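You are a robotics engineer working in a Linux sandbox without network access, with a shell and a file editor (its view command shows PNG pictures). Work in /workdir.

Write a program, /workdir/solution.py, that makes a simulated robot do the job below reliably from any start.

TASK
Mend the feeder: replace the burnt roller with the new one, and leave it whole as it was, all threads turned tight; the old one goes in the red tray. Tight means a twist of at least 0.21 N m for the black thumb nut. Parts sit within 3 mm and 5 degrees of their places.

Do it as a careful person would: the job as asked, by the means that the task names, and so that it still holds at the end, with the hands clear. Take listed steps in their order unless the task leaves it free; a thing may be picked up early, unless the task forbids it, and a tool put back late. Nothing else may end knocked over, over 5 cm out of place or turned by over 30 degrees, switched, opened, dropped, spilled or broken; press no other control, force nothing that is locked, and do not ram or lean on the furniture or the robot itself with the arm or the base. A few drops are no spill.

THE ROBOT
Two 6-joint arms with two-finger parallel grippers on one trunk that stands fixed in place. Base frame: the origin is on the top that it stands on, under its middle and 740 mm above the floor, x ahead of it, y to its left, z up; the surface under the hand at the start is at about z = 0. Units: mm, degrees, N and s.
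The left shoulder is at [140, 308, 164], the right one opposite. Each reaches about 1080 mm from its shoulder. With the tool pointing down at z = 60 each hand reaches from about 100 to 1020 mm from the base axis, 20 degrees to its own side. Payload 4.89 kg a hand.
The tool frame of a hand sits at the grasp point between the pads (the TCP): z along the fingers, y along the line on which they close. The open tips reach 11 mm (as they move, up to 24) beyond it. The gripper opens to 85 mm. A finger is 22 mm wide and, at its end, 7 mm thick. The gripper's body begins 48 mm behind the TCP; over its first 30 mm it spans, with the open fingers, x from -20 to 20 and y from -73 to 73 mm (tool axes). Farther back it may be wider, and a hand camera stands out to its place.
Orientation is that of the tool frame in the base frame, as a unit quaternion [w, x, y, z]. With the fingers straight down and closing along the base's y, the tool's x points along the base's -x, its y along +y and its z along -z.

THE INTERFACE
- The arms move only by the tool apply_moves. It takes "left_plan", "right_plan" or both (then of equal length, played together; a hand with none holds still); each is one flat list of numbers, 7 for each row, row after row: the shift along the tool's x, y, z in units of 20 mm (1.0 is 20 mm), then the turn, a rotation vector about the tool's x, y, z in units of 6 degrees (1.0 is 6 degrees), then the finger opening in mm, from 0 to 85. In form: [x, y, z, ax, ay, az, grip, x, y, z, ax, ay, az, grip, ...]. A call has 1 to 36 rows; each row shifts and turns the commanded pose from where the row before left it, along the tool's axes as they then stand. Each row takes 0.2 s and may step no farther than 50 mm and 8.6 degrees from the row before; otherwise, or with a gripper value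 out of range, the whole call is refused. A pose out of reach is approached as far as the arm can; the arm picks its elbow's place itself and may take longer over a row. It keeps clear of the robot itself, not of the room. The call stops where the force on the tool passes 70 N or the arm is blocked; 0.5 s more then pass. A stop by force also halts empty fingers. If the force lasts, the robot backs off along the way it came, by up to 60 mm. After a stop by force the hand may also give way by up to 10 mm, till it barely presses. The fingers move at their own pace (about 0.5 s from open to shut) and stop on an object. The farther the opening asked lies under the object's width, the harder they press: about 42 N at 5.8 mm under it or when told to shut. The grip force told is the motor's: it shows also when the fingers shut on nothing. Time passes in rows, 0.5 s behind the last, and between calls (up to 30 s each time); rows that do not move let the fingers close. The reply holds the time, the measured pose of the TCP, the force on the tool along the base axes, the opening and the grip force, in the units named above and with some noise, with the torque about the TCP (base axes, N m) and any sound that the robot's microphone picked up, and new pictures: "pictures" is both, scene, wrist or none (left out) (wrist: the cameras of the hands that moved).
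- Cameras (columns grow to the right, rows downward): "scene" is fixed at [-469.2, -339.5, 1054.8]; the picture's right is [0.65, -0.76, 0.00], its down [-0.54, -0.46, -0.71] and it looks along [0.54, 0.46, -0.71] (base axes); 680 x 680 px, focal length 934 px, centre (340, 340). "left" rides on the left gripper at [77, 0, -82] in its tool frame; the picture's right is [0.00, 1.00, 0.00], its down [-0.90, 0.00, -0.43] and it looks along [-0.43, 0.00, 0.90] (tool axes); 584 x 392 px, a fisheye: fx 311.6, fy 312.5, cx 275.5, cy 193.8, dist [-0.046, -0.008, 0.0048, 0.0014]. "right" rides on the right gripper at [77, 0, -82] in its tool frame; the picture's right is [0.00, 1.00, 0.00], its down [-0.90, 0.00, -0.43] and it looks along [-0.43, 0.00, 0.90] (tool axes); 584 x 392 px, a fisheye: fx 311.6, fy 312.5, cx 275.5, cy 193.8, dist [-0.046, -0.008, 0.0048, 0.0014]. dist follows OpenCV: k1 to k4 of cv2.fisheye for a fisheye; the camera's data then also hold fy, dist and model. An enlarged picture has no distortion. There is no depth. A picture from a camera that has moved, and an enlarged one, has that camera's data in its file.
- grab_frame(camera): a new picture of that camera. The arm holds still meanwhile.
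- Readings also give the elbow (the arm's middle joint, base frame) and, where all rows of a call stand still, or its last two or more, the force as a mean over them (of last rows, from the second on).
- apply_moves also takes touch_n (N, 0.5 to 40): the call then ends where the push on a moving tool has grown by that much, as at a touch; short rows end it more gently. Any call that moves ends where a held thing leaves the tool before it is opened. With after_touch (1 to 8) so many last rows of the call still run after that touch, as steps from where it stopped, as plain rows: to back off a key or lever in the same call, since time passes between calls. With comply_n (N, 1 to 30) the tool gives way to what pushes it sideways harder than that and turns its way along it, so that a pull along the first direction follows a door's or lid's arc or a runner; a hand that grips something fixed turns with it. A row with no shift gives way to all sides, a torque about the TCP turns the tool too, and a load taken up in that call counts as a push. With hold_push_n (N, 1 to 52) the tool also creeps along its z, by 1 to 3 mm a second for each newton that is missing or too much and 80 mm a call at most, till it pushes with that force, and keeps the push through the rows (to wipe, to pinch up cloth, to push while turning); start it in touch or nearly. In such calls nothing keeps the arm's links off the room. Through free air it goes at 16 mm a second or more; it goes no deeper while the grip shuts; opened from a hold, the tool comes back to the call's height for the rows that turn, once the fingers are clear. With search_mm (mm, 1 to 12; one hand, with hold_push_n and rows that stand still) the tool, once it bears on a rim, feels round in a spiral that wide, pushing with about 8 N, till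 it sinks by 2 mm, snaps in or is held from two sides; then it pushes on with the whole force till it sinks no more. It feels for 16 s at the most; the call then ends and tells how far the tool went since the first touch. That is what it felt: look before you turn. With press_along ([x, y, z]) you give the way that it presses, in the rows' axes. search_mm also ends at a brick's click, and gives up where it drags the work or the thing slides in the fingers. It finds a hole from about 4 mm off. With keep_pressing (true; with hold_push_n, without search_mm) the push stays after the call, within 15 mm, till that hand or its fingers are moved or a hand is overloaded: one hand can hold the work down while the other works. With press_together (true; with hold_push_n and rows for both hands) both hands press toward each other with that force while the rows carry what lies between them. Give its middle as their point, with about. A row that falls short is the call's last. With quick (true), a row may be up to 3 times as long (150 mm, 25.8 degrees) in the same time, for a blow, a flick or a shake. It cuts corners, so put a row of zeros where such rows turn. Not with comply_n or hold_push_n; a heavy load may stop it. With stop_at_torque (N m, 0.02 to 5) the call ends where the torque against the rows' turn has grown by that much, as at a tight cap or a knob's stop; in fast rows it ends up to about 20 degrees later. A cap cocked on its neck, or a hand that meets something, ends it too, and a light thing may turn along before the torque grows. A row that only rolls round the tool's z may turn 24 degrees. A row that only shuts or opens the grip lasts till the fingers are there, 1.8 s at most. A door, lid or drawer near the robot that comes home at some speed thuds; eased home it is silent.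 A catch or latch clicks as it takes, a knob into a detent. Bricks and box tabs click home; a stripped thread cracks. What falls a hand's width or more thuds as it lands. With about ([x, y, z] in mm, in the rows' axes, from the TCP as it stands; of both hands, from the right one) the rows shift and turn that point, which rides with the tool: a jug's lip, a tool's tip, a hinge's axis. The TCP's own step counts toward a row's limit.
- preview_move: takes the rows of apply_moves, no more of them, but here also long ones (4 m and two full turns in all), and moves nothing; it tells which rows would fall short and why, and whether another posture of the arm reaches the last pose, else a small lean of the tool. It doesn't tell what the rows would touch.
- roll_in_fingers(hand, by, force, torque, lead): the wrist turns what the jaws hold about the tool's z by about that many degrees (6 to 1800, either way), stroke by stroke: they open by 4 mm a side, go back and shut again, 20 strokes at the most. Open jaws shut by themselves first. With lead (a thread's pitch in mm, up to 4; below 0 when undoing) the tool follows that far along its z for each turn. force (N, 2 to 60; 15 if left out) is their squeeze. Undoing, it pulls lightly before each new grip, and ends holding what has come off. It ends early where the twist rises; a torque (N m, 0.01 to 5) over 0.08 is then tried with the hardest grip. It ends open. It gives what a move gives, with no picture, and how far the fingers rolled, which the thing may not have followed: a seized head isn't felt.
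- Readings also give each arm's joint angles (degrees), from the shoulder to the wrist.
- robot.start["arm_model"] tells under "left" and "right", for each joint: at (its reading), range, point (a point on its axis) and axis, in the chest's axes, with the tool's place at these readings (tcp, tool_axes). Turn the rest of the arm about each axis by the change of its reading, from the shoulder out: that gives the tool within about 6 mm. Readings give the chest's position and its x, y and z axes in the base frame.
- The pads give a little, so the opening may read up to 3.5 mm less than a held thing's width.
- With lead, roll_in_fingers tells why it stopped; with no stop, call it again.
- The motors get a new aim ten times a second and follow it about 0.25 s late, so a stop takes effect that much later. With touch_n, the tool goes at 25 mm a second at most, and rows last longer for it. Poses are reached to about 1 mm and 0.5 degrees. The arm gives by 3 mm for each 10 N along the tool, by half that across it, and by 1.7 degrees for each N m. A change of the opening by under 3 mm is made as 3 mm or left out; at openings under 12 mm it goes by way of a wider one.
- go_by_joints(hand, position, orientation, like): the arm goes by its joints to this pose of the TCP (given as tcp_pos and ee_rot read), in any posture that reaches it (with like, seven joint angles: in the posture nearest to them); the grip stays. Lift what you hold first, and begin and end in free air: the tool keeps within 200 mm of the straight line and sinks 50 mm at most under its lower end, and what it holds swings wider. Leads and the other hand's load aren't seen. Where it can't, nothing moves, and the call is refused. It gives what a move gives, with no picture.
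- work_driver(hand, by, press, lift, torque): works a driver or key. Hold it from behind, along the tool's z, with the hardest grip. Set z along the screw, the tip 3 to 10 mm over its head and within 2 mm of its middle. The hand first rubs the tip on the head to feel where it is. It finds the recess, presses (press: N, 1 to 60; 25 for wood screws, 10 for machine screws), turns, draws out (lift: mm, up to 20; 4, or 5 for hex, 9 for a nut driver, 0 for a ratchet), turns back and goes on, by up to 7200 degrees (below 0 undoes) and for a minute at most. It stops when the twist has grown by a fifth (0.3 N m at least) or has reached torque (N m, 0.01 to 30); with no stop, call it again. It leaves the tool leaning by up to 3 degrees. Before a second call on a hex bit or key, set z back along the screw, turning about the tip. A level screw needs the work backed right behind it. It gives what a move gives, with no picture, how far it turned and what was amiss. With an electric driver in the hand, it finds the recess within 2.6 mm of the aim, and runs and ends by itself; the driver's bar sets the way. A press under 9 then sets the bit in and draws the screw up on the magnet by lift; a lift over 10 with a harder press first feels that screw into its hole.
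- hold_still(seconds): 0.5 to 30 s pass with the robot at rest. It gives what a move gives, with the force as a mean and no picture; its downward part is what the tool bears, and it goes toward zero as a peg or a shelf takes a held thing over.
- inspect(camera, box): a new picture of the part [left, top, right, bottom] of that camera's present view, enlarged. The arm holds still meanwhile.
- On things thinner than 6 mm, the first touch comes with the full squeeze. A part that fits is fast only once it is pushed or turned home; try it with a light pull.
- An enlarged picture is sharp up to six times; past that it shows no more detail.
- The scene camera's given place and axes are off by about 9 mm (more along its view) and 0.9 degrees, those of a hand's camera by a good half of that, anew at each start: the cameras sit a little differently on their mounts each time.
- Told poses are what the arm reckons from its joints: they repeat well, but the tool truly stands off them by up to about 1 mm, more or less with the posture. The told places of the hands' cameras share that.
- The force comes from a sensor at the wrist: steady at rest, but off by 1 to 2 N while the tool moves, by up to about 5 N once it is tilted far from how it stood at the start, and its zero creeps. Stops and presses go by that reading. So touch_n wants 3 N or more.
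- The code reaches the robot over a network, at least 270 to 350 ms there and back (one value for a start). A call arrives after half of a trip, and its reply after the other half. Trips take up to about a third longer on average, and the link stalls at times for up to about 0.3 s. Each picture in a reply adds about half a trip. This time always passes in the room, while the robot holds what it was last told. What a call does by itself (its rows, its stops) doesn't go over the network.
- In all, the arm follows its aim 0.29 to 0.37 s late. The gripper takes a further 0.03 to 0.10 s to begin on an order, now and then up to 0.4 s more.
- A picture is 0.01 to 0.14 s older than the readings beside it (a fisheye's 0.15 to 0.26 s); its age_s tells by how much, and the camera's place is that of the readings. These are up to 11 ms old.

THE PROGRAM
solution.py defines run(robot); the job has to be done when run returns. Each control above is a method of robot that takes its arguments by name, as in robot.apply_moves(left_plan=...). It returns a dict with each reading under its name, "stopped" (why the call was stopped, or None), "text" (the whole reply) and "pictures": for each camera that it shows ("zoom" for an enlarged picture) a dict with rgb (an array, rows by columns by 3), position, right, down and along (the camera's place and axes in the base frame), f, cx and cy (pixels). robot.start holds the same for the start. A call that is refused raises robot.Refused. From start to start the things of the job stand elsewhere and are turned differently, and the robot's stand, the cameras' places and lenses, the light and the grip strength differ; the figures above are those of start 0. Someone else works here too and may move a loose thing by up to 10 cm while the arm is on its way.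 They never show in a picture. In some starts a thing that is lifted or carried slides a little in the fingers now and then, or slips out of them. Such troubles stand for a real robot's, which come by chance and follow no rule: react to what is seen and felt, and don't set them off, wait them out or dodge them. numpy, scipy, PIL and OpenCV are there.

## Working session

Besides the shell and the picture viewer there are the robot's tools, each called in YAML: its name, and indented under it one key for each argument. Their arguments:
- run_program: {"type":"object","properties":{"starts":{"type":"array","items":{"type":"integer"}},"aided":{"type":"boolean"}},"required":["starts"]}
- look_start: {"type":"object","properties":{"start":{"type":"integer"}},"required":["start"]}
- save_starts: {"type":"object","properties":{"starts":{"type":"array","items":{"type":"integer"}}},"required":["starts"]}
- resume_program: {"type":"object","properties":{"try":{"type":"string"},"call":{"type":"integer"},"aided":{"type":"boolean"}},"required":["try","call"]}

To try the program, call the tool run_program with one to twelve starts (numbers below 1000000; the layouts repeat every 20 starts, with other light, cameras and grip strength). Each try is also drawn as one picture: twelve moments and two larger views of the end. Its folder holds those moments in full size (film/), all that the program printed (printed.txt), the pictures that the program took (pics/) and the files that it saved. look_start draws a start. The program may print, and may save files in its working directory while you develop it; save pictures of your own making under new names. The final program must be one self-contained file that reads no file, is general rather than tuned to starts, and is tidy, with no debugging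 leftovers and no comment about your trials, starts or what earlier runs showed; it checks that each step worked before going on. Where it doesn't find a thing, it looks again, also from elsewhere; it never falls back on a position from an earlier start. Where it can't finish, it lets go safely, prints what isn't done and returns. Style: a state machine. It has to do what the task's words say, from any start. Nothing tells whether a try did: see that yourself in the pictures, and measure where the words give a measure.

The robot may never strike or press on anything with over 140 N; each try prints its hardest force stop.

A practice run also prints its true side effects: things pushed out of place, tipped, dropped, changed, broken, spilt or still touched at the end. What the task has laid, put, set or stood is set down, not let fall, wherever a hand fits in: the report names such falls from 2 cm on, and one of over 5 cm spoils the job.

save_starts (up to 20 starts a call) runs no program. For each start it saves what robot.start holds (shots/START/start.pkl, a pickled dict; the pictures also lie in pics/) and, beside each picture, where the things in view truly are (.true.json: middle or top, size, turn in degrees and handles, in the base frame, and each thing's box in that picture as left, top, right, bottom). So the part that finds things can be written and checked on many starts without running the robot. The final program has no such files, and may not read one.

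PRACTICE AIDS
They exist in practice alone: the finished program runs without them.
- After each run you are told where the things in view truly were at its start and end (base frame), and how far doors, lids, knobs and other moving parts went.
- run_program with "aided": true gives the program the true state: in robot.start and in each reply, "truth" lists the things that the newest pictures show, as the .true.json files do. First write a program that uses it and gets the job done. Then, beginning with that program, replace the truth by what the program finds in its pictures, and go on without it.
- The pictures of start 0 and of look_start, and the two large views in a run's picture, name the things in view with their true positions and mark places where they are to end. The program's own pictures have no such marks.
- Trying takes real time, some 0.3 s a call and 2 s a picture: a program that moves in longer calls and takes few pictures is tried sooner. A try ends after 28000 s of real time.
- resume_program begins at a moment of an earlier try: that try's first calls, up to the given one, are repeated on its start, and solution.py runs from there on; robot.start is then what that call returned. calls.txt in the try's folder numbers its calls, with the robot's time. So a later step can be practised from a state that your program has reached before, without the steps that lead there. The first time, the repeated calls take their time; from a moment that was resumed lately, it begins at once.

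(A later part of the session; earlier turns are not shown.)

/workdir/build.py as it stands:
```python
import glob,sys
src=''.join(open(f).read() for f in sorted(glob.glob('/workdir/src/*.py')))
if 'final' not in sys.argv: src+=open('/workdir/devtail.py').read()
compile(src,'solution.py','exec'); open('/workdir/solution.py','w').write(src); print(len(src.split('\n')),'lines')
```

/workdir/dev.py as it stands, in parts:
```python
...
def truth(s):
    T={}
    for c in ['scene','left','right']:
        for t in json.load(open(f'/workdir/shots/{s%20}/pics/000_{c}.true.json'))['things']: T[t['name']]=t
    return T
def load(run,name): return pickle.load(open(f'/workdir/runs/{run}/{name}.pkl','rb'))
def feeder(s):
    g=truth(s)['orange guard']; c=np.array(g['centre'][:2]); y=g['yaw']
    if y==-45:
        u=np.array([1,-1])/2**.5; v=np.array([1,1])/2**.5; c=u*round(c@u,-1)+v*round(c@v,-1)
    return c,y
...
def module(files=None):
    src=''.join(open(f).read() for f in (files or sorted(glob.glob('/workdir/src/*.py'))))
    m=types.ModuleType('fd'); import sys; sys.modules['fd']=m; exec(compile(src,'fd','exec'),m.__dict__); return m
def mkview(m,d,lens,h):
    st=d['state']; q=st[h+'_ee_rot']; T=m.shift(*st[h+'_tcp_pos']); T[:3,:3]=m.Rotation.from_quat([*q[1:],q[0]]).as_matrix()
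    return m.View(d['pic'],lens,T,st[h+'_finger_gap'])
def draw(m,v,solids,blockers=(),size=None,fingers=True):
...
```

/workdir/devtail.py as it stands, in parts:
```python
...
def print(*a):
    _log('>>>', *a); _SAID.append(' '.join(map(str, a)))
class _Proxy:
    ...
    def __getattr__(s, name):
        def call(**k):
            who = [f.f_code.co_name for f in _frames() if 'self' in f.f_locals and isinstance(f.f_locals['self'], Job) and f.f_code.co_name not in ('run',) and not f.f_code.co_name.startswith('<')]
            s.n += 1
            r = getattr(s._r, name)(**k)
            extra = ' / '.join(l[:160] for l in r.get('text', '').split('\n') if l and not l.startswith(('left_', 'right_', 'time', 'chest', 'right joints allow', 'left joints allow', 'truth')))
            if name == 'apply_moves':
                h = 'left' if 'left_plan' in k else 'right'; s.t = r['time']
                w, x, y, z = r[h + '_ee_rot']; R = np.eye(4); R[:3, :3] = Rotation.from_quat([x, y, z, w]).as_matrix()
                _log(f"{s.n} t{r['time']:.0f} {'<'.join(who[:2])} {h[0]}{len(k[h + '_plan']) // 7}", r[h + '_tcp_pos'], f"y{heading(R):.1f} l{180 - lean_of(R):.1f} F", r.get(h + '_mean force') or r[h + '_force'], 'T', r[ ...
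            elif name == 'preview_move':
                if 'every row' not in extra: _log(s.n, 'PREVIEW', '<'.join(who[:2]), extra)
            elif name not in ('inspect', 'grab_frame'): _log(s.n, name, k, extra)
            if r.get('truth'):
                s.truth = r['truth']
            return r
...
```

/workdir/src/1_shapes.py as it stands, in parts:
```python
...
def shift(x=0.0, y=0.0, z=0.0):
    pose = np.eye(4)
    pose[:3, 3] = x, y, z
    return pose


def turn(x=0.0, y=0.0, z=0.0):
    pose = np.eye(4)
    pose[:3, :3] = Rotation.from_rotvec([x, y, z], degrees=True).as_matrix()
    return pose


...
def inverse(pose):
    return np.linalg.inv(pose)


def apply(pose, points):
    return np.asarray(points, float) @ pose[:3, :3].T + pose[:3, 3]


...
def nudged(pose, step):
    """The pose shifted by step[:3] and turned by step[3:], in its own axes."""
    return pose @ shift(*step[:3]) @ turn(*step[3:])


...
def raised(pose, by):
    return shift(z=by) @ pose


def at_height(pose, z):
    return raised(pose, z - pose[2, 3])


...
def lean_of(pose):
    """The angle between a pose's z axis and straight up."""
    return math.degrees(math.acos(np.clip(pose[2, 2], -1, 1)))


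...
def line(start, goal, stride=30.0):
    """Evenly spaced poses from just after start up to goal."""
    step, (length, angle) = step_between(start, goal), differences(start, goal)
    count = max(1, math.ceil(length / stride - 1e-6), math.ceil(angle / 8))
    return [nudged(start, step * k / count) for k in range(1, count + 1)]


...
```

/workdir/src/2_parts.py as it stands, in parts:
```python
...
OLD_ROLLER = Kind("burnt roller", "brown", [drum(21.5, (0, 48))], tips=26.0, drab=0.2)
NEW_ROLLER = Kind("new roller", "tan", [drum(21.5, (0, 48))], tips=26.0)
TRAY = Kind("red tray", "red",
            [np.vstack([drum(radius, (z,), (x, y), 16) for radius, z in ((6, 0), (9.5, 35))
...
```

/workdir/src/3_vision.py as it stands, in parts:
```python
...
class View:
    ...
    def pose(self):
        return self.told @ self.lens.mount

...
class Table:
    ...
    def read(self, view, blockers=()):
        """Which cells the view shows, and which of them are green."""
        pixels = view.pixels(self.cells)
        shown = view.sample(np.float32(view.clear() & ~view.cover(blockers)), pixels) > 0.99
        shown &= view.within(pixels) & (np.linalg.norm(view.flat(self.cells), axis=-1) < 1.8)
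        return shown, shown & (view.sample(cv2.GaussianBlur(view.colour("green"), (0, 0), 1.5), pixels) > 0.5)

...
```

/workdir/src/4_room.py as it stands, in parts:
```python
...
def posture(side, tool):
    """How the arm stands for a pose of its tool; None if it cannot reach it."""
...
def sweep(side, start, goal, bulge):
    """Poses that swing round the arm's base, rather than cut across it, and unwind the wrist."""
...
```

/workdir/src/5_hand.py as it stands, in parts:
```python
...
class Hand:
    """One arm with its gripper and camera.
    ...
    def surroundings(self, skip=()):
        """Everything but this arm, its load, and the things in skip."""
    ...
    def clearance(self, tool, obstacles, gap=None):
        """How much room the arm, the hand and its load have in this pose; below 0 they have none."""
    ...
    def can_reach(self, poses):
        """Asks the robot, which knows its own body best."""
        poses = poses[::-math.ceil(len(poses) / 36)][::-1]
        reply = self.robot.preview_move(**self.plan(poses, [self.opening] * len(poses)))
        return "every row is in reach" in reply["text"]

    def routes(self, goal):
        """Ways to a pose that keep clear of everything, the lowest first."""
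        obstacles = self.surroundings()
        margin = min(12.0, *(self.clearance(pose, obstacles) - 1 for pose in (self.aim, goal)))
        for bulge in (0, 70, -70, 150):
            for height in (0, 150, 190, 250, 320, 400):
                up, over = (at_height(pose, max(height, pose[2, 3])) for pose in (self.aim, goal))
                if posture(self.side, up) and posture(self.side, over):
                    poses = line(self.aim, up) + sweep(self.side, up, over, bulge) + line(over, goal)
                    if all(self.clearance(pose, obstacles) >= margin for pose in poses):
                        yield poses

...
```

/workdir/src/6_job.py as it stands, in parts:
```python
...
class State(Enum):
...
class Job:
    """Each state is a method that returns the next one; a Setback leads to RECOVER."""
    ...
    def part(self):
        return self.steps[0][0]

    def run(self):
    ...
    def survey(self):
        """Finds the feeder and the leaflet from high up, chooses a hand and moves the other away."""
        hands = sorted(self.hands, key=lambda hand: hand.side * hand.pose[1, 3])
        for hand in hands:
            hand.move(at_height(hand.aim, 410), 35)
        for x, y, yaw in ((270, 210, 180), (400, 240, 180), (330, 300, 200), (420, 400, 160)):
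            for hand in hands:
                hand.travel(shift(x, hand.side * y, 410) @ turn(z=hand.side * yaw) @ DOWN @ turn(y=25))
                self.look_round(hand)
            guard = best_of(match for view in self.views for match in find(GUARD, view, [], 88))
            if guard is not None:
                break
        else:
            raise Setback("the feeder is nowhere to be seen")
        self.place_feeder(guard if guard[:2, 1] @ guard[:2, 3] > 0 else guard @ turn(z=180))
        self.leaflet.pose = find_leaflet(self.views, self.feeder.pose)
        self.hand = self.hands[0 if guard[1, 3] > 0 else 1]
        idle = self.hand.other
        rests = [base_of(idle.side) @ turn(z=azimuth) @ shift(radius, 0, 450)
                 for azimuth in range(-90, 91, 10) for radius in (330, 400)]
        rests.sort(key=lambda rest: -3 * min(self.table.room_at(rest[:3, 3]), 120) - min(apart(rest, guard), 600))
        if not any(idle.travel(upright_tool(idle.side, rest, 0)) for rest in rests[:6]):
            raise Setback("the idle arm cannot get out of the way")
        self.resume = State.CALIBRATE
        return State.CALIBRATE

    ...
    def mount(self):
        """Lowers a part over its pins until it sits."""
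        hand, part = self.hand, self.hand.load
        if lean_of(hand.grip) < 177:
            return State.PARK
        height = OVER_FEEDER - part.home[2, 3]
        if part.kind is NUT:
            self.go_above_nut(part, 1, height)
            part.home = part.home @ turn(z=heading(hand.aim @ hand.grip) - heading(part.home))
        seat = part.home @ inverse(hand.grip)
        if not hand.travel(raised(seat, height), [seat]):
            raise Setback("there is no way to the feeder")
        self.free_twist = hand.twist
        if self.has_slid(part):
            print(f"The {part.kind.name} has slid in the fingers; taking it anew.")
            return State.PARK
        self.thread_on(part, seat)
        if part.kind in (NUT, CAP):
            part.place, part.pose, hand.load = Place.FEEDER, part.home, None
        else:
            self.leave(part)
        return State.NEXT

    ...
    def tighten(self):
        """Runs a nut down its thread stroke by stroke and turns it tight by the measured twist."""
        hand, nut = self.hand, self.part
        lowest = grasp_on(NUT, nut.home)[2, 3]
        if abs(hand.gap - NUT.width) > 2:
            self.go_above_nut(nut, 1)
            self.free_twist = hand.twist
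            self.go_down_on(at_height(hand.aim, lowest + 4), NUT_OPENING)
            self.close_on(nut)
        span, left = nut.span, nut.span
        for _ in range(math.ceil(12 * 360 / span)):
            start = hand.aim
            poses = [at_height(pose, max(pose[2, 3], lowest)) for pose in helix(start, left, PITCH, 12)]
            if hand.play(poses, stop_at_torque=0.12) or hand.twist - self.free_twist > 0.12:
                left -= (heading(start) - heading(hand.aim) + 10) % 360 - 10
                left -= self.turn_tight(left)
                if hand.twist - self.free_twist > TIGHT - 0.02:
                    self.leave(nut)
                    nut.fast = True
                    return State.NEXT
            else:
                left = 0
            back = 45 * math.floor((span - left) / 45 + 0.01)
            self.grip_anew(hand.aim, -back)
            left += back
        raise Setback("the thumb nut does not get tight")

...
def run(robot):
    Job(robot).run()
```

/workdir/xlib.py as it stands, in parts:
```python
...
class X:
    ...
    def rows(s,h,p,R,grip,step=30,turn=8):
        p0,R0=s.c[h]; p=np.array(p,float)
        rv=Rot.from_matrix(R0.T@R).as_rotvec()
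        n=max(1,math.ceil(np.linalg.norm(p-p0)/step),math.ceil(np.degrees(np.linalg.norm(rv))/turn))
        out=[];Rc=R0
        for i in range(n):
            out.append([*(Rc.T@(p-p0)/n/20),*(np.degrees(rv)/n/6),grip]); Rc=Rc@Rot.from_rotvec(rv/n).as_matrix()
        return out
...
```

```bash
cd /workdir && wc -l src/* && cat > mock.py <<'E'
from dev import *
import time,sys
m=module()
TRAYS={4:(270,-355,-70),7:(400,-470,-45),15:(150,-130,-70),16:(150,-110,-70),18:(215,-305,-50),19:(270,-300,-80)}
class Fake:
    class Refused(Exception): pass
    def __init__(s,k):
        s.start=pickle.load(open(f'shots/{k}/start.pkl','rb')); s.st=dict(s.start); s.t=0; s.job=None; s.P={}
        for h in('left','right'):
            w,x,y,z=s.st[h+'_ee_rot']; T=m.shift(*s.st[h+'_tcp_pos']); T[:3,:3]=m.Rotation.from_quat([x,y,z,w]).as_matrix(); s.P[h]=T
    def preview_move(s,**k): return {'text':'every row is in reach'}
    def apply_moves(s,**k):
        h='left' if 'left_plan' in k else 'right'; rows=np.array(k[h+'_plan']).reshape(-1,7); T=s.P[h]; assert len(rows)<=36
        who=[f.f_code.co_name for f in frames()]; stop=None
        for r in rows:
            assert np.linalg.norm(r[:3])*20<=50 and (np.linalg.norm(r[3:6])*6<=8.6 or (abs(r[5])*6<=24 and np.abs(r[[0,1,3,4]]).max()<1e-3)),(r,who)
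            T=m.nudged(T,r[:6]*[20,20,20,6,6,6]); assert m.posture(1 if h=='left' else -1,T),(T,who)
        if k.get('touch_n')==4: T=m.raised(T,5); stop='touch'
        if 'thread_on' in who and k.get('touch_n') in(5,7): T=m.raised(T,4); stop='touch'
        if k.get('touch_n')==33: T=m.raised(T,22); stop='touch'
        s.P[h]=T; s.t+=1+.2*len(rows); q=m.Rotation.from_matrix(T[:3,:3]).as_quat(); g=rows[-1,6]
        if s.job.steps and g==s.job.part.kind.squeeze: g+=8
        s.st.update({h+'_tcp_pos':list(T[:3,3]),h+'_ee_rot':[q[3],*q[:3]],h+'_finger_gap':g,'stopped':stop,h+'_torque':[0,0,.4 if 'stop_at_torque' in k else 0]})
        return s.st
def frames():
    f=sys._getframe()
    while f: yield f; f=f.f_back
def test(k):
    R=Fake(k); J=m.Job(R); R.job=J; T=truth(k); c,y=feeder(k); said=[]
    m.print=lambda *a: said.append(' '.join(map(str,a)))
    P=lambda t:m.shift(*t['centre'][:2])@m.turn(z=t['yaw'])
    F=m.shift(*c)@m.turn(z=y); tray=P(T['red tray']) if 'red tray' in T else m.shift(*TRAYS[k][:2])@m.turn(z=TRAYS[k][2])
    loc=m.apply(m.inverse(F),J.table.cells); bare=(abs(loc[...,0])<700)&(loc[...,1]>-330)&(loc[...,1]<300)
    for b in((0,0,90),(60,420,110),(60,-420,110)): bare&=np.hypot(J.table.cells[...,0]-b[0],J.table.cells[...,1]-b[1])>b[2]
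    J.table.bare=bare
    m.find=lambda *a:[(1,m.raised(F,88))]; m.find_leaflet=lambda *a:P(T['leaflet']); m.fit=lambda kind,pose,*a:(pose,1)
    J.look_round=lambda h:J.views.append(0); J.confirm=lambda *a:True; J.looks_bare=lambda *a:True; m.Hand.zoom=lambda *a:None
    def spot(t,v): t.pose=tray if t is J.tray else P(T['new roller']); return True
    J.spot=spot
    def ident():
        J.old.pose=J.old.home=F@m.shift(22.25,0,18); J.collar.pose=J.collar.home=m.raised(J.old.pose,48); return m.State.NEXT
    J.identify=ident; parks=[]; sd=J.set_down
    def set_down(tool,place): parks.append(f"{J.hand.load.kind.name.split()[-1]}{np.int32(m.apply(m.inverse(F),tool[:3,3])[:2]).tolist()}"+(f'tilt{180-m.lean_of(tool):.0f}' if m.lean_of(tool)<178 else '')); sd(tool,place)
    J.set_down=set_down
    t=time.time(); J.run()
    print(k,f'{R.t:.0f}s cpu {time.time()-t:.0f}s',[getattr(n,'span',0) for n in J.nuts],' '.join(parks).replace(', ',','),[s for s in said if not s.startswith('The') or 'grip' in s][:4])
for k in (map(int,sys.argv[1:]) if len(sys.argv)>1 else range(20)): test(k)
E
python3 mock.py 13 0 18
```

```text
  128 src/1_shapes.py
   73 src/2_parts.py
  342 src/3_vision.py
  148 src/4_room.py
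  177 src/5_hand.py
  577 src/6_job.py
 1445 total
13 559s cpu 13s [315, 315] nut[-9,150] nut[90,130] guard[-210,9] cap[-109,150] cap[-109,-129] bar[170,-130] collar[-69,-189] roller[264,25] []
0 600s cpu 14s [315, 315] nut[-50,110] nut[89,-110] guard[230,129] cap[-189,110] cap[110,109] bar[-269,49] collar[190,9] roller[227,-113] roller[111,-193]tilt10 []
18 588s cpu 14s [225, 315] nut[12,107] nut[-101,-147] guard[210,78] cap[-228,149] cap[-199,-189] bar[365,-48] collar[-129,-232] roller[167,-83] []
```

```bash
cd /workdir && (python3 mock.py 1 2 3 4 5 6 7 8 9 > /tmp/m1 2>&1 & python3 mock.py 10 11 12 14 15 16 17 19 > /tmp/m2 2>&1; wait); cat /tmp/m1 /tmp/m2 | cut -c1-420
```

```text
1 576s cpu 43s [315, 315] nut[39,121] nut[-31,107] guard[279,-118] cap[110,107] cap[138,163] bar[-243,-217] collar[237,177] roller[223,41] []
2 572s cpu 13s [315, 315] nut[-4,121] nut[94,135] guard[-216,-34] cap[208,-5] cap[193,93] bar[278,-76] collar[-173,121] roller[99,-140] []
3 566s cpu 12s [315, 315] nut[9,-150] nut[10,130] guard[209,110] cap[-70,130] cap[69,-109] bar[-310,70] collar[69,109] roller[248,-110] []
4 562s cpu 9s [315, 315] nut[-10,-149] nut[-29,110] guard[-210,-10] cap[-70,-110] cap[-110,109] bar[229,130] collar[-130,-110] roller[204,0] []
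5 570s cpu 13s [315, 315] nut[10,110] nut[-69,110] guard[-210,10] cap[-109,-129] cap[90,109] bar[-330,10] collar[-129,130] roller[270,44] []
6 574s cpu 54s [315, 315] nut[11,121] nut[-73,121] guard[166,107] cap[180,8] cap[209,206] bar[-243,-246] collar[-243,-161] roller[221,-100] []
7 579s cpu 29s [315, 315] nut[10,107] nut[-60,121] guard[208,135] cap[-145,121] cap[-244,-62] bar[208,-203] collar[-202,93] roller[215,-69] []
8 570s cpu 24s [315, 315] nut[10,107] nut[-74,107] guard[278,-19] cap[94,107] cap[-187,107] bar[-315,-161] collar[179,-5] roller[135,-138] []
9 612s cpu 58s [315, 315] nut[11,121] nut[-59,107] guard[180,121] cap[180,36] cap[-172,-90] bar[-271,-161] collar[265,36] roller[216,-86] roller[364,-2]tilt10 []
10 567s cpu 13s [315, 315] nut[10,130] nut[-89,150] guard[-210,-9] cap[90,-130] cap[110,129] bar[-169,-169] collar[210,129] roller[230,-24] []
11 565s cpu 14s [315, 315] nut[-10,-149] nut[-109,150] guard[-210,-10] cap[89,130] cap[-70,-110] bar[269,129] collar[-130,-110] roller[249,-15] []
12 765s cpu 100s [315, 315] nut[-3,135] nut[-116,135] guard[180,93] cap[-59,107] cap[180,-20] bar[-229,-203] collar[-215,-133] roller[255,-96] nut[-116,135] nut[-116,135] nut[-116,135] nut[-116,135] nut[-116,135] nut[-116,135] nut[-116,135] nut[-116,135] nut[-116,135] ['Setback in MOUNT: there is no room to turn the thumb nut.', 'Setback in MOUNT: there is no room to turn the thumb nut.', 'Setback in MOUNT: there is 
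14 574s cpu 14s [315, 315] nut[10,107] nut[80,121] guard[208,-203] cap[193,93] cap[-173,64] bar[349,78] collar[165,149] roller[222,-50] []
15 556s cpu 13s [315, 315] nut[-9,150] nut[-30,-129] guard[169,130] cap[50,110] cap[50,-110] bar[-189,130] collar[-69,110] roller[180,-120] []
16 554s cpu 13s [315, 315] nut[-9,150] nut[-30,-129] guard[170,149] cap[50,110] cap[30,-110] bar[-169,190] collar[-69,110] roller[160,-120] []
17 577s cpu 18s [315, 315] nut[-29,110] nut[-90,-129] guard[-210,10] cap[-109,110] cap[-109,-209] bar[-289,130] collar[-149,-149] roller[252,0] []
19 564s cpu 15s [315, 315] nut[10,130] nut[29,-130] guard[-210,-10] cap[-89,130] cap[70,109] bar[-210,190] collar[110,-130] roller[250,0] []
```

```bash
cd /workdir && cat > /tmp/d.py <<'E'
import sys; sys.argv=['x','-1']; sys.path.insert(0,'/workdir')
src=open('/workdir/mock.py').read().rsplit('for k in (map',1)[0]; exec(src)
tr=m.Hand.travel
def travel(s,goal,beyond=()):
    t=time.time(); a=s.aim; r=tr(s,goal,beyond)
    if not r or time.time()-t>1.0:
        ob=s.surroundings()
        print([f.f_code.co_name for f in frames()][1:4],r,f'{time.time()-t:.1f}',np.round(a[:3,3]),round(m.posture(s.side,a).roll),round(s.clearance(a,ob)),np.round(goal[:3,3]),m.posture(s.side,goal) and round(m.posture(s.side,goal).roll),s.clearance(goal,ob))
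    return r
m.Hand.travel=travel; m.MOST_SETBACKS=0
test(6); test(12)
E
python3 /tmp/d.py | cut -c1-220 | head -50
```

```text
['travel', 'go_above', 'park'] False 0.9 [ 211. -182.  156.] -106 10 [200. -20. 116.] -113 15.647882165861162
['travel', 'go_above', 'park'] False 0.9 [ 211. -182.  156.] -106 10 [200. -20. 116.] -83 15.64789804564927
['travel', 'go_above', 'park'] False 1.0 [ 211. -182.  156.] -106 10 [200. -20. 116.] -143 15.647861314985889
['travel', 'go_above', 'park'] False 1.0 [ 211. -182.  156.] -106 10 [200. -20. 116.] -53 15.6479046993432
['travel', 'go_above', 'park'] False 1.1 [ 211. -182.  156.] -106 10 [200. -20. 116.] 37 15.647865911816524
['travel', 'go_above', 'park'] False 1.1 [ 242. -214.  156.] -115 10 [200. -20. 116.] -113 15.647949726680892
['travel', 'go_above', 'park'] False 1.1 [ 242. -214.  156.] -115 10 [200. -20. 116.] -143 15.64793146148638
['travel', 'go_above', 'park'] False 1.0 [ 242. -214.  156.] -115 10 [200. -20. 116.] -83 15.647963637240963
['travel', 'go_above', 'park'] False 1.1 [ 242. -214.  156.] -115 10 [200. -20. 116.] -53 15.647969465819756
['travel', 'go_above', 'park'] False 1.1 [ 242. -214.  156.] -115 10 [200. -20. 116.] 37 15.64793548827248
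['travel', 'go_above', 'park'] False 1.3 [ 242. -214.  156.] -115 10 [160.  -0. 116.] -106 11.9032233479181
['travel', 'go_above', 'park'] False 1.2 [ 242. -214.  156.] -115 10 [160.   0. 116.] -136 11.903222785906479
['travel', 'go_above', 'park'] False 1.2 [ 242. -214.  156.] -115 10 [160.  -0. 116.] -76 11.903223867576983
['travel', 'go_above', 'park'] False 1.1 [ 242. -214.  156.] -115 10 [160.  -0. 116.] -16 11.903224271425344
['travel', 'go_above', 'park'] False 1.1 [ 242. -214.  156.] -115 10 [160.  -0. 116.] 14 11.903224047363281
['travel', 'go_above', 'park'] False 1.1 [ 242. -214.  156.] -115 8 [200. -20. 116.] -113 15.756050493948777
['travel', 'go_above', 'park'] False 1.5 [ 242. -214.  156.] -115 8 [200. -20. 116.] -143 15.75602502499153
['travel', 'go_above', 'park'] False 1.8 [ 242. -214.  156.] -115 8 [200. -20. 116.] -83 15.756069890823227
['travel', 'go_above', 'park'] False 1.2 [ 242. -214.  156.] -115 8 [200. -20. 116.] -53 15.756078018192255
['travel', 'go_above', 'park'] False 1.7 [ 242. -214.  156.] -115 8 [200. -20. 116.] 37 15.756030639933911
['travel', 'go_above', 'park'] False 1.5 [ 242. -214.  156.] -115 8 [160.  -0. 116.] -106 12.017357998449398
['travel', 'go_above', 'park'] False 1.2 [ 242. -214.  156.] -115 8 [160.   0. 116.] -136 12.017357214925141
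['travel', 'go_above', 'park'] False 1.2 [ 242. -214.  156.] -115 8 [160.  -0. 116.] -76 12.01735872295221
['travel', 'go_above', 'park'] False 1.1 [ 242. -214.  156.] -115 8 [160.  -0. 116.] -16 12.017359286009338
['travel', 'go_above', 'park'] False 1.3 [ 242. -214.  156.] -115 8 [160.  -0. 116.] 14 12.017358973613767
6 574s cpu 49s [315, 315] nut[11,121] nut[-73,121] guard[166,107] cap[180,8] cap[209,206] bar[-243,-246] collar[-243,-161] roller[221,-100] []
['travel', 'go_above', 'park'] False 1.3 [ 291. -263.  157.] -158 9 [240. -20. 117.] -147 20.212371804487617
['travel', 'go_above', 'park'] False 1.1 [ 242. -214.  156.] -115 10 [160.  -0. 116.] -106 11.902979115158146
['travel', 'go_above', 'park'] False 1.0 [ 242. -214.  156.] -115 10 [160.   0. 116.] -136 11.902978257884797
['travel', 'go_above', 'park'] False 0.9 [ 242. -214.  156.] -115 10 [160.  -0. 116.] -76 11.902979907863312
['travel', 'go_above', 'park'] False 1.0 [ 242. -214.  156.] -115 10 [160.  -0. 116.] -16 11.902980523930538
['travel', 'go_above', 'park'] False 1.1 [ 242. -214.  156.] -115 10 [160.  -0. 116.] 14 11.902980182123258
['travel', 'go_above', 'park'] False 1.2 [ 242. -214.  156.] -115 8 [160.  -0. 116.] -106 12.01721359982929
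['travel', 'go_above', 'park'] False 1.5 [ 242. -214.  156.] -115 8 [160.   0. 116.] -136 12.017213093170227
['travel', 'go_above', 'park'] False 1.3 [ 242. -214.  156.] -115 8 [160.  -0. 116.] -76 12.017214068303105
['travel', 'go_above', 'park'] False 1.1 [ 242. -214.  156.] -115 8 [160.  -0. 116.] -16 12.017214432370878
['travel', 'go_above', 'park'] False 1.1 [ 242. -214.  156.] -115 8 [160.  -0. 116.] 14 12.017214230380048
['travel', 'go_above', 'park'] False 1.7 [ 242. -214.  156.] -115 8 [160.  40. 116.] -104 12.014041297435853
['travel', 'go_above', 'park'] False 1.7 [ 242. -214.  156.] -115 8 [160.  40. 116.] -134 12.014041297435853
['travel', 'go_above', 'park'] False 1.6 [ 242. -214.  156.] -115 8 [160.  40. 116.] -74 12.014041297435853
['travel', 'go_above', 'park'] False 1.5 [ 242. -214.  156.] -115 8 [160.  40. 116.] -44 12.014041297435853
['travel', 'go_above', 'park'] False 1.0 [ 242. -214.  156.] -115 8 [160.  40. 116.] -14 12.014041297435853
['travel', 'go_above', 'park'] False 1.2 [ 242. -214.  156.] -115 8 [200.  60. 116.] -107 12.014041297435853
['travel', 'go_above', 'park'] False 1.2 [ 242. -214.  156.] -115 8 [200.  60. 116.] -137 12.014041297435853
['travel', 'go_above', 'park'] False 1.4 [ 242. -214.  156.] -115 8 [200.  60. 116.] -77 12.014041297435853
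['travel', 'go_above', 'park'] False 1.1 [ 242. -214.  156.] -115 8 [200.  60. 116.] -47 12.014041297435853
['travel', 'go_above', 'park'] False 1.1 [ 242. -214.  156.] -115 8 [200.  60. 116.] -17 12.014041297435853
['travel', 'go_above', 'park'] False 1.4 [ 242. -214.  156.] -115 8 [160.  80. 116.] -101 12.014041297435853
['travel', 'go_above', 'park'] False 1.0 [ 242. -214.  156.] -115 8 [160.  80. 116.] -131 12.014041297435853
['travel', 'go_above', 'park'] False 0.9 [ 242. -214.  156.] -115 8 [160.  80. 116.] -71 12.014041297435853
```

```bash
cd /workdir && python3 - <<'E'
s=open('src/5_hand.py').read()
a=s.index('        for bulge in (0, 70'); b=s.index('    def travel(')
s=s[:a]+'''
        def clear(poses):
            return all(self.clearance(pose, obstacles) >= margin for pose in poses)

        for height in (0, 150, 190, 250, 320, 400):
            up, over = (at_height(pose, max(height, pose[2, 3])) for pose in (self.aim, goal))
            rise, fall = line(self.aim, up), line(over, goal)
            if not clear([over, *rise, *fall]):
                return
            for bulge in (0, 70, -70, 150) if height > 150 else (0,):
                if clear(across := sweep(self.side, up, over, bulge)):
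                    yield rise + across + fall

'''+s[b:]
s=s.replace("margin = min(12.0, *(self.clearance(pose, obstacles) - 1 for pose in (self.aim, goal)))","margin = np.clip(min(self.clearance(pose, obstacles) for pose in (self.aim, goal)) - 3, -8, 10)")
open('src/5_hand.py','w').write(s)
s=open('src/6_job.py').read()
s=s.replace("shift(radius, 0, 450)","shift(radius, 0, 560)")
open('src/6_job.py','w').write(s)
E
python3 /tmp/d.py | cut -c1-220 | head -50
```

```text
6 566s cpu 12s [315, 315] nut[11,121] nut[-73,121] guard[166,107] cap[-144,107] cap[180,8] bar[308,163] collar[-201,78] roller[221,-100] []
12 561s cpu 12s [315, 315] nut[-3,135] nut[-116,135] guard[180,93] cap[-59,107] cap[-186,93] bar[-229,-203] collar[180,-20] roller[255,-96] []
```

```bash
cd /workdir && python3 build.py
```

```text
1512 lines
```

run_program:
  starts: [13,0,18,5]
  aided: true

```text
start 13: the program ran to its end; ended at 525 s after 261 calls; force stops 0; side effects: none; picture: runs/011_start13/film.png
truly, at the start (base frame, mm): metal drive roller middle [270.0, 72.0, 42.0], turned -90.0 degrees; new roller middle [141.0, 56.0, 24.0], turned 6.0 degrees; bridge bar middle [270.0, 50.0, 83.0], turned -90.0 degrees; orange guard middle [270.0, 50.0, 100.0], turned -90.0 degrees; black thumb nut middle [270.0, 142.0, 100.0], turned -90.0 degrees; black thumb nut middle [270.0, -42.0, 100.0], turned -90.0 degrees; burnt roller middle [270.0, 28.0, 42.0], turned -90.0 degrees; scrap top [296.0, -214.0, 4.0], turned -83.0 degrees; leaflet middle [603.0, -22.0, 133.0], turned -106.0 degrees; red tray middle [296.0, -214.0, 18.0], turned -83.0 degrees
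truly, at the end (base frame, mm): metal drive roller middle [270.0, 72.0, 42.0], turned -90.0 degrees; new roller middle [141.0, 56.0, 24.0], turned 6.0 degrees; brass collar middle [270.0, 72.0, 72.0], turned -90.0 degrees; brass collar middle [140.0, 159.0, 6.0], turned -90.0 degrees; bridge bar middle [79.0, -121.0, 5.0], turned -180.0 degrees; orange guard middle [277.0, 260.0, 12.0], turned -180.0 degrees; blue shaft cap middle [140.0, -40.0, 7.0], turned -150.0 degrees; blue shaft cap middle [400.0, 160.0, 7.0], turned -60.0 degrees; black thumb nut middle [420.0, 60.0, 9.0], turned -101.0 degrees; black thumb nut middle [400.0, -20.0, 9.0], turned -43.0 degrees; burnt roller middle [270.0, 27.0, 42.0], turned -90.0 degrees; scrap top [296.0, -214.0, 4.0], turned -83.0 degrees; red tray middle [296.0, -214.0, 18.0], turned -83.0 degrees; leaflet middle [603.0, -22.0, 133.0], turned -106.0 degrees
524s sim 616s real; Setback in PICK: the burnt roller is not on the feeder. | Setback in PICK: the burnt roller is not on the feeder. | Setback in PICK: the burnt roller is not on the feeder. | Setback in PICK: the burnt roller is not on the feeder. | Setback in PICK: the burnt roller is not on the feeder. | Setback in PICK: the burnt roller is not on the feeder. | Setback in PICK: the burnt roller is not on the feeder. | Setback in PICK: the burnt roller is not on the feeder. | Setback in PICK: the burnt roller is not on the feeder.

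start 0: the program ran to its end; ended at 527 s after 252 calls; force stops 0; side effects: none; picture: runs/011_start0/film.png
truly, at the start (base frame, mm): metal drive roller middle [270.0, 272.0, 42.0], turned -90.0 degrees; new roller middle [149.0, 281.0, 24.0], turned -16.0 degrees; bridge bar middle [270.0, 250.0, 83.0], turned -90.0 degrees; orange guard middle [270.0, 250.0, 100.0], turned -90.0 degrees; black thumb nut middle [270.0, 342.0, 100.0], turned -90.0 degrees; black thumb nut middle [270.0, 158.0, 100.0], turned -90.0 degrees; burnt roller middle [270.0, 228.0, 42.0], turned -90.0 degrees; scrap top [157.0, 23.0, 4.0], turned -60.0 degrees; leaflet middle [567.0, 368.0, 133.0], turned -107.0 degrees; red tray middle [157.0, 23.0, 18.0], turned -60.0 degrees
truly, at the end (base frame, mm): metal drive roller middle [270.0, 272.0, 42.0], turned -90.0 degrees; new roller middle [149.0, 281.0, 24.0], turned -16.0 degrees; brass collar middle [270.0, 272.0, 72.0], turned -90.0 degrees; brass collar middle [270.0, 227.0, 72.0], turned -90.0 degrees; bridge bar middle [321.0, 520.0, 5.0], turned -150.0 degrees; orange guard middle [400.0, 40.0, 12.0], turned -150.0 degrees; blue shaft cap middle [381.0, 139.0, 7.0], turned -142.0 degrees; blue shaft cap middle [380.0, 440.0, 7.0], turned -82.0 degrees; black thumb nut middle [381.0, 300.0, 9.0], turned -130.0 degrees; black thumb nut middle [160.0, 160.0, 9.0], turned -164.0 degrees; burnt roller middle [270.0, 228.0, 42.0], turned -90.0 degrees; scrap top [157.0, 23.0, 4.0], turned -60.0 degrees; red tray middle [157.0, 23.0, 18.0], turned -60.0 degrees; leaflet middle [567.0, 368.0, 133.0], turned -107.0 degrees
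527s sim 612s real; Setback in PICK: the collar slipped out of the fingers. | Setback in PICK: the burnt roller is not on the feeder. | Setback in PICK: the burnt roller is not on the feeder. | Setback in PICK: the burnt roller is not on the feeder. | Setback in PICK: the burnt roller is not on the feeder. | Setback in PICK: the burnt roller is not on the feeder. | Setback in PICK: the burnt roller is not on the feeder. | Setback in PICK: the burnt roller is not on the feeder. | Setback in PICK: the burnt roller is not on the feeder. | Setback in PICK: the burnt roller is not on the feeder.

start 18: the program ran to its end; ended at 90 s after 62 calls; force stops 0; side effects: none; picture: runs/011_start18/film.png
truly, at the start (base frame, mm): metal drive roller middle [140.0, -111.0, 42.0], turned -45.0 degrees; new roller middle [-28.0, -256.0, 24.0], turned 146.0 degrees; brass collar middle [140.0, -111.0, 72.0], turned -45.0 degrees; brass collar middle [171.0, -143.0, 72.0], turned -45.0 degrees; bridge bar middle [156.0, -127.0, 83.0], turned -45.0 degrees; orange guard middle [156.0, -127.0, 100.0], turned -45.0 degrees; blue shaft cap middle [140.0, -111.0, 95.0], turned -45.0 degrees; blue shaft cap middle [171.0, -143.0, 95.0], turned -45.0 degrees; black thumb nut middle [91.0, -62.0, 100.0], turned -45.0 degrees; black thumb nut middle [221.0, -192.0, 100.0], turned -45.0 degrees; burnt roller middle [171.0, -143.0, 42.0], turned -45.0 degrees; scrap top [237.0, -326.0, 4.0], turned -66.0 degrees; leaflet middle [408.0, 26.0, 133.0], turned -35.0 degrees
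truly, at the end (base frame, mm): metal drive roller middle [140.0, -111.0, 42.0], turned -45.0 degrees; new roller middle [-28.0, -256.0, 24.0], turned 146.0 degrees; brass collar middle [140.0, -111.0, 72.0], turned -45.0 degrees; brass collar middle [171.0, -143.0, 72.0], turned -45.0 degrees; bridge bar middle [156.0, -127.0, 83.0], turned -45.0 degrees; orange guard middle [156.0, -127.0, 100.0], turned -45.0 degrees; blue shaft cap middle [140.0, -111.0, 95.0], turned -45.0 degrees; blue shaft cap middle [171.0, -143.0, 95.0], turned -45.0 degrees; black thumb nut middle [91.0, -62.0, 100.0], turned -45.0 degrees; black thumb nut middle [221.0, -192.0, 100.0], turned -45.0 degrees; burnt roller middle [171.0, -143.0, 42.0], turned -45.0 degrees; scrap top [237.0, -326.0, 4.0], turned -66.0 degrees; red tray middle [237.0, -326.0, 18.0], turned -66.0 degrees; leaflet middle [408.0, 26.0, 133.0], turned -35.0 degrees
90s sim 110s real; Setback in SURVEY: the left arm did not get there: stopped in row 9 (left hand): the arm w | Setback in SURVEY: the left arm did not get there: stopped in row 3 (left hand): the arm w | Setback in SURVEY: the left arm did not get there: stopped in row 3 (left hand): the arm w | Setback in SURVEY: the left arm did not get there: stopped in row 3 (left hand): the arm w | Setback in SURVEY: the left arm did not get there: stopped in row 3 (left hand): the arm w | Setback in SURVEY: the left arm did not get there: stopped in row 2 (left hand): the arm w | Setback in SURVEY: the left arm did not get there: stopped in row 9 (left hand): the arm w | Setback in SURVEY: the left arm did not get there: stopped in row 9 (left hand): the arm w | Setback in SURVEY: the left arm did not get there: stopped in row 3 (left hand): the arm w

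start 5: the program ran to its end; ended at 1267 s after 600 calls; force stops 0; side effects: none; picture: runs/011_start5/film.png
truly, at the start (base frame, mm): metal drive roller middle [270.0, -227.0, 42.0], turned -90.0 degrees; new roller middle [111.0, -231.0, 24.0], turned -135.0 degrees; bridge bar middle [270.0, -250.0, 83.0], turned -90.0 degrees; orange guard middle [270.0, -250.0, 100.0], turned -90.0 degrees; black thumb nut middle [270.0, -158.0, 100.0], turned -90.0 degrees; black thumb nut middle [270.0, -342.0, 100.0], turned -90.0 degrees; burnt roller middle [270.0, -272.0, 42.0], turned -90.0 degrees; scrap top [315.0, -520.0, 4.0], turned -63.0 degrees; leaflet middle [551.0, -289.0, 133.0], turned -102.0 degrees; red tray middle [315.0, -520.0, 18.0], turned -63.0 degrees
truly, at the end (base frame, mm): metal drive roller middle [270.0, -227.0, 42.0], turned -90.0 degrees; new roller middle [111.0, -231.0, 24.0], turned -135.0 degrees; brass collar middle [270.0, -227.0, 72.0], turned -90.0 degrees; brass collar middle [40.0, -140.0, 6.0], turned -30.0 degrees; bridge bar middle [278.0, 80.0, 5.0], turned 0.0 degrees; orange guard middle [262.0, -40.0, 12.0], turned 0.0 degrees; blue shaft cap middle [380.0, -161.0, 7.0], turned -60.0 degrees; blue shaft cap middle [380.0, -321.0, 7.0], turned -120.0 degrees; black thumb nut middle [380.0, -240.0, 9.0], turned -106.0 degrees; black thumb nut middle [140.0, -142.0, 9.0], turned -67.0 degrees; burnt roller middle [313.0, -521.0, 28.0], turned -138.0 degrees; scrap top [315.0, -520.0, 4.0], turned -63.0 degrees
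1266s sim 1429s real; Setback in SCRAP: the burnt roller is nowhere to be seen. | Setback in PICK: the right arm did not get there: it fell short. | Setback in PICK: the burnt roller is nowhere to be seen. | Setback in PICK: the right arm did not get there: it fell short. | Setback in PICK: the burnt roller is nowhere to be seen. | Setback in PICK: the right arm did not get there: it fell short. | Setback in PICK: the burnt roller is nowhere to be seen. | Setback in PICK: the right arm did not get there: it fell short. | Setback in PICK: the burnt roller is nowhere to be seen.
```

```bash
cd /workdir/runs && head -12 011_start18/log.txt | cut -c1-330; echo; grep -n "" 011_start13/log.txt | sed -n '9,48p' | cut -d: -f2- | cut -c1-210
```

```text
1 t2 survey l3 [474.6, -11.9, 410.0] y-180.0 l0.2 F [0.3, 0.0, -0.3] T [-0.02, 0.05, -0.01] g 85.3 0.1  
2 t3 survey r2 [531.9, -575.9, 410.6] y-179.9 l0.1 F [0.2, 0.1, -0.2] T [-0.01, 0.03, 0.0] g 85.3 0.1  
4 t7 survey l13 [270.0, 209.5, 409.9] y-179.7 l24.8 F [0.0, 0.3, -0.1] T [-0.04, -0.04, -0.01] g 85.3 0.2  
7 t13 survey r22 [270.4, -209.6, 410.2] y179.8 l24.8 F [-0.9, 0.1, -0.3] T [-0.01, -0.09, 0.02] g 85.3 0.0  
10 t19 survey l9 [387.9, 215.1, 541.3] y170.6 l3.2 F [0.3, 0.2, 0.3] T [-0.04, 0.04, -0.01] g 85.3 0.0  the left forearm leant on something, up to 35 N / stops so far: 1 / stopped in row 9 (left hand): the arm was blocked; the commanded pose is now the measured one
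>>> Setback in SURVEY: the left arm did not get there: stopped in row 9 (left hand): the arm was blocked; the commanded pose is now the measured one.
11 t20 recover r1 [270.5, -209.7, 410.2] y179.8 l24.8 F [-0.76, -0.07, -0.91] T [0.02, -0.03, 0.0] g 85.3 0.1  stops so far: 1
12 t21 recover r1 [270.5, -209.7, 410.2] y179.8 l24.8 F [-0.75, -0.08, -0.9] T [-0.05, -0.02, 0.03] g 85.3 0.0 {'touch_n': 30} stops so far: 1
13 t22 survey r1 [270.5, -209.7, 410.2] y179.8 l24.8 F [-0.79, -0.05, -0.91] T [0.02, -0.05, 0.0] g 85.3 0.0  stops so far: 1
14 t23 survey l4 [387.6, 215.2, 528.4] y170.6 l3.2 F [0.2, -0.5, -0.2] T [0.06, 0.04, -0.02] g 85.3 0.1  the left forearm leant on something, up to 17 N / stops so far: 2 / stopped in row 3 (left hand): the arm was blocked; the commanded pose is now the measured one
>>> Setback in SURVEY: the left arm did not get there: stopped in row 3 (left hand): the arm was blocked; the commanded pose is now the measured one.
15 t25 recover r1 [270.4, -209.7, 410.2] y179.8 l24.8 F [-0.79, -0.05, -0.94] T [-0.01, -0.06, 0.01] g 85.3 0.0  stops so far: 2

24 t39 calibrate l14 [269.1, 47.5, 179.3] y2.3 l0.3 F [0.1, -0.3, 0.6] T [0.04, 0.01, 0.01] g 85.2 0.1  
   FIT f001_calibrate_guard sup 0.99 step [-3.4, 1.25, 0.0, 0.0, 0.0, 0.15] at [270.1, 50.5, 88.0] -89.8 [([270.0, 50.0, 100.0], -90.0, 0)]
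   FIT f002_calibrate_guard sup 0.98 step [0.06, -0.01, 0.0, 0.0, 0.0, 0.04] at [270.1, 50.5, 88.0] -89.7 [([270.0, 50.0, 100.0], -90.0, 0)]
28 t45 go_above_nut<unscrew l6 [269.4, 142.2, 206.6] y-8.0 l0.2 F [0.3, 0.3, 0.0] T [-0.05, 0.03, -0.01] g 85.2 0.1  
   FIT f003_unscrew_nut sup 0.50 step [-0.05, 0.22, 0.0, 0.0, 0.0, -19.97] at [269.9, 142.5, 91.0] -109.7 [([270.0, 142.0, 100.0], -90.0, 0)]
30 t48 go_down_on<unscrew l5 [270.1, 142.9, 192.5] y25.4 l0.0 F [0.2, 1.0, 0.8] T [-0.15, 0.02, 0.01] g 38.0 0.0  
31 t52 go_down_on<unscrew l15 [270.1, 142.9, 117.7] y25.3 l0.0 F [0.3, 0.0, 0.2] T [0.0, 0.05, 0.0] g 38.0 0.0 {'touch_n': 8} 
32 t53 go_down_on<unscrew l1 [270.1, 142.9, 117.9] y25.3 l0.0 F [0.4, -0.1, 0.3] T [0.01, 0.06, 0.01] g 38.0 0.0  
33 t54 go_down_on<unscrew l1 [269.3, 142.4, 117.5] y25.3 l0.0 F [0.6, -0.2, 0.4] T [0.03, 0.09, 0.0] g 38.0 0.0  
34 t55 go_down_on<unscrew l1 [269.4, 142.5, 117.5] y25.3 l0.0 F [0.6, -0.1, 0.4] T [0.03, 0.1, 0.01] g 38.0 0.1  
35 t57 close_on<unscrew l1 [269.8, 142.2, 117.8] y25.3 l0.1 F [-0.25, -0.88, 0.94] T [-0.05, 0.03, -0.01] g 29.2 31.5  
36 t61 unscrew l17 [269.9, 142.0, 118.8] y-53.0 l0.1 F [1.46, -0.51, -9.5] T [-0.11, 0.07, 0.04] g 29.2 31.2  
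37 t67 grip_anew<unscrew l21 [270.0, 141.9, 119.0] y-7.8 l0.1 F [0.02, 0.43, -0.08] T [-0.1, 0.02, 0.03] g 28.8 30.6  
38 t71 unscrew l18 [269.9, 141.8, 120.3] y-52.9 l0.1 F [0.22, -0.94, -6.81] T [0.03, -0.14, 0.01] g 28.8 30.2  
39 t77 grip_anew<unscrew l21 [269.9, 141.8, 120.8] y-7.9 l0.4 F [-0.05, -0.92, 0.02] T [-0.05, 0.02, -0.01] g 29.2 29.3  
40 t82 unscrew l18 [269.8, 142.0, 122.0] y-53.0 l0.1 F [1.33, -1.3, -8.68] T [0.03, -0.05, 0.02] g 29.2 29.2  
41 t87 grip_anew<unscrew l21 [269.9, 142.0, 122.0] y-8.1 l0.2 F [0.37, 0.55, -0.32] T [-0.05, -0.02, 0.01] g 28.8 30.1  
42 t92 unscrew l18 [269.9, 141.6, 123.0] y-53.1 l0.3 F [1.45, -0.29, -9.06] T [-0.13, -0.04, 0.03] g 28.8 28.9  
43 t98 grip_anew<unscrew l21 [270.1, 142.1, 123.7] y-8.1 l0.1 F [-0.03, 0.05, 0.14] T [-0.16, 0.04, -0.02] g 29.2 29.3  
44 t102 unscrew l18 [269.9, 141.8, 124.8] y-52.9 l0.1 F [1.64, -0.7, -9.04] T [0.0, 0.01, 0.0] g 29.2 29.7  
45 t108 grip_anew<unscrew l21 [270.0, 142.0, 125.2] y-8.1 l0.3 F [-0.57, -0.54, 0.05] T [0.01, -0.11, 0.02] g 28.8 28.7  
46 t112 unscrew l18 [270.0, 141.9, 126.2] y-52.9 l0.3 F [1.19, -0.64, -6.18] T [0.01, 0.05, 0.02] g 28.8 29.6  
47 t118 grip_anew<unscrew l21 [270.1, 142.0, 126.2] y-8.0 l0.1 F [-0.09, 0.32, -0.09] T [-0.02, -0.02, -0.01] g 29.2 29.2  
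48 t123 unscrew l18 [269.6, 141.9, 129.7] y-53.1 l0.1 F [-0.34, -0.03, -0.45] T [0.02, 0.0, -0.01] g 29.2 29.8  
49 t126 take_up<unscrew l8 [269.8, 141.9, 158.8] y-53.1 l0.1 F [-0.3, -0.2, -1.2] T [0.03, -0.03, -0.02] g 29.2 29.8 {'touch_n': 40} 
51 t129 park l9 [420.3, 59.6, 118.5] y-74.7 l0.1 F [-0.1, 0.5, 0.2] T [-0.07, -0.01, 0.01] g 29.2 29.1  
53 t134 set_down<park l19 [420.1, 59.3, 34.6] y-74.7 l0.1 F [-0.2, 0.1, 0.4] T [-0.02, -0.03, 0.01] g 29.2 29.9 {'touch_n': 6} 
54 t137 set_down<park l11 [420.1, 59.2, 28.8] y-74.7 l0.1 F [0.1, 0.0, 0.3] T [0.01, 0.01, 0.01] g 29.2 29.4 {'touch_n': 4} stopped in row 9 (left hand): the force on the tool changed by as much as was asked; t
55 t138 set_down<park l1 [420.1, 59.2, 28.8] y-74.7 l0.1 F [-0.1, -0.1, 0.3] T [0.01, -0.02, 0.01] g 29.2 29.6  
56 t139 set_down<park l1 [420.1, 59.2, 28.8] y-74.7 l0.1 F [-0.07, 0.02, -0.09] T [-0.01, -0.02, 0.01] g 43.2 0.0  
57 t142 set_down<park l7 [420.4, 60.1, 117.6] y-74.7 l0.1 F [-0.5, 0.0, -0.3] T [0.0, -0.07, -0.01] g 43.2 0.0  
   FIT f004_set_down_nut sup 0.47 step [-0.26, -0.6, 0.0, 0.0, 0.0, -4.46] at [420.5, 60.4, 0.0] 145.8 [([420.0, 60.0, 9.0], -101.0, 0)]
60 t146 search<set_down l9 [420.0, 47.1, 319.6] y-90.0 l10.0 F [-0.8, 0.3, -0.8] T [-0.03, -0.1, -0.03] g 43.2 0.2  
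>>> The thumb nut is on the table.
63 t155 go_above_nut<unscrew l36 [287.4, -35.3, 219.7] y2.7 l1.1 F [-0.4, 0.2, 0.3] T [-0.01, -0.05, 0.0] g 43.2 0.1  
64 t157 go_above_nut<unscrew l5 [270.3, -41.9, 208.4] y-27.4 l0.2 F [0.6, -0.2, 0.4] T [0.04, 0.09, -0.01] g 43.2 0.1  
   FIT f005_unscrew_nut sup 0.54 step [0.01, -0.46, 0.0, 0.0, 0.0, -17.03] at [270.1, -41.6, 91.0] -106.8 [([270.0, -42.0, 100.0], -90.0, 0)]
66 t160 go_down_on<unscrew l2 [270.5, -42.1, 193.2] y-16.6 l0.3 F [0.4, 0.3, 0.6] T [-0.04, 0.06, 0.0] g 38.4 0.1  
67 t164 go_down_on<unscrew l15 [270.7, -42.2, 118.4] y-16.7 l0.3 F [0.0, 0.1, 0.1] T [-0.02, 0.02, 0.0] g 38.4 0.2 {'touch_n': 8} 
68 t165 go_down_on<unscrew l1 [269.5, -42.4, 118.2] y-16.7 l0.3 F [0.1, -0.2, 0.1] T [0.03, 0.02, 0.0] g 38.4 0.1  
```

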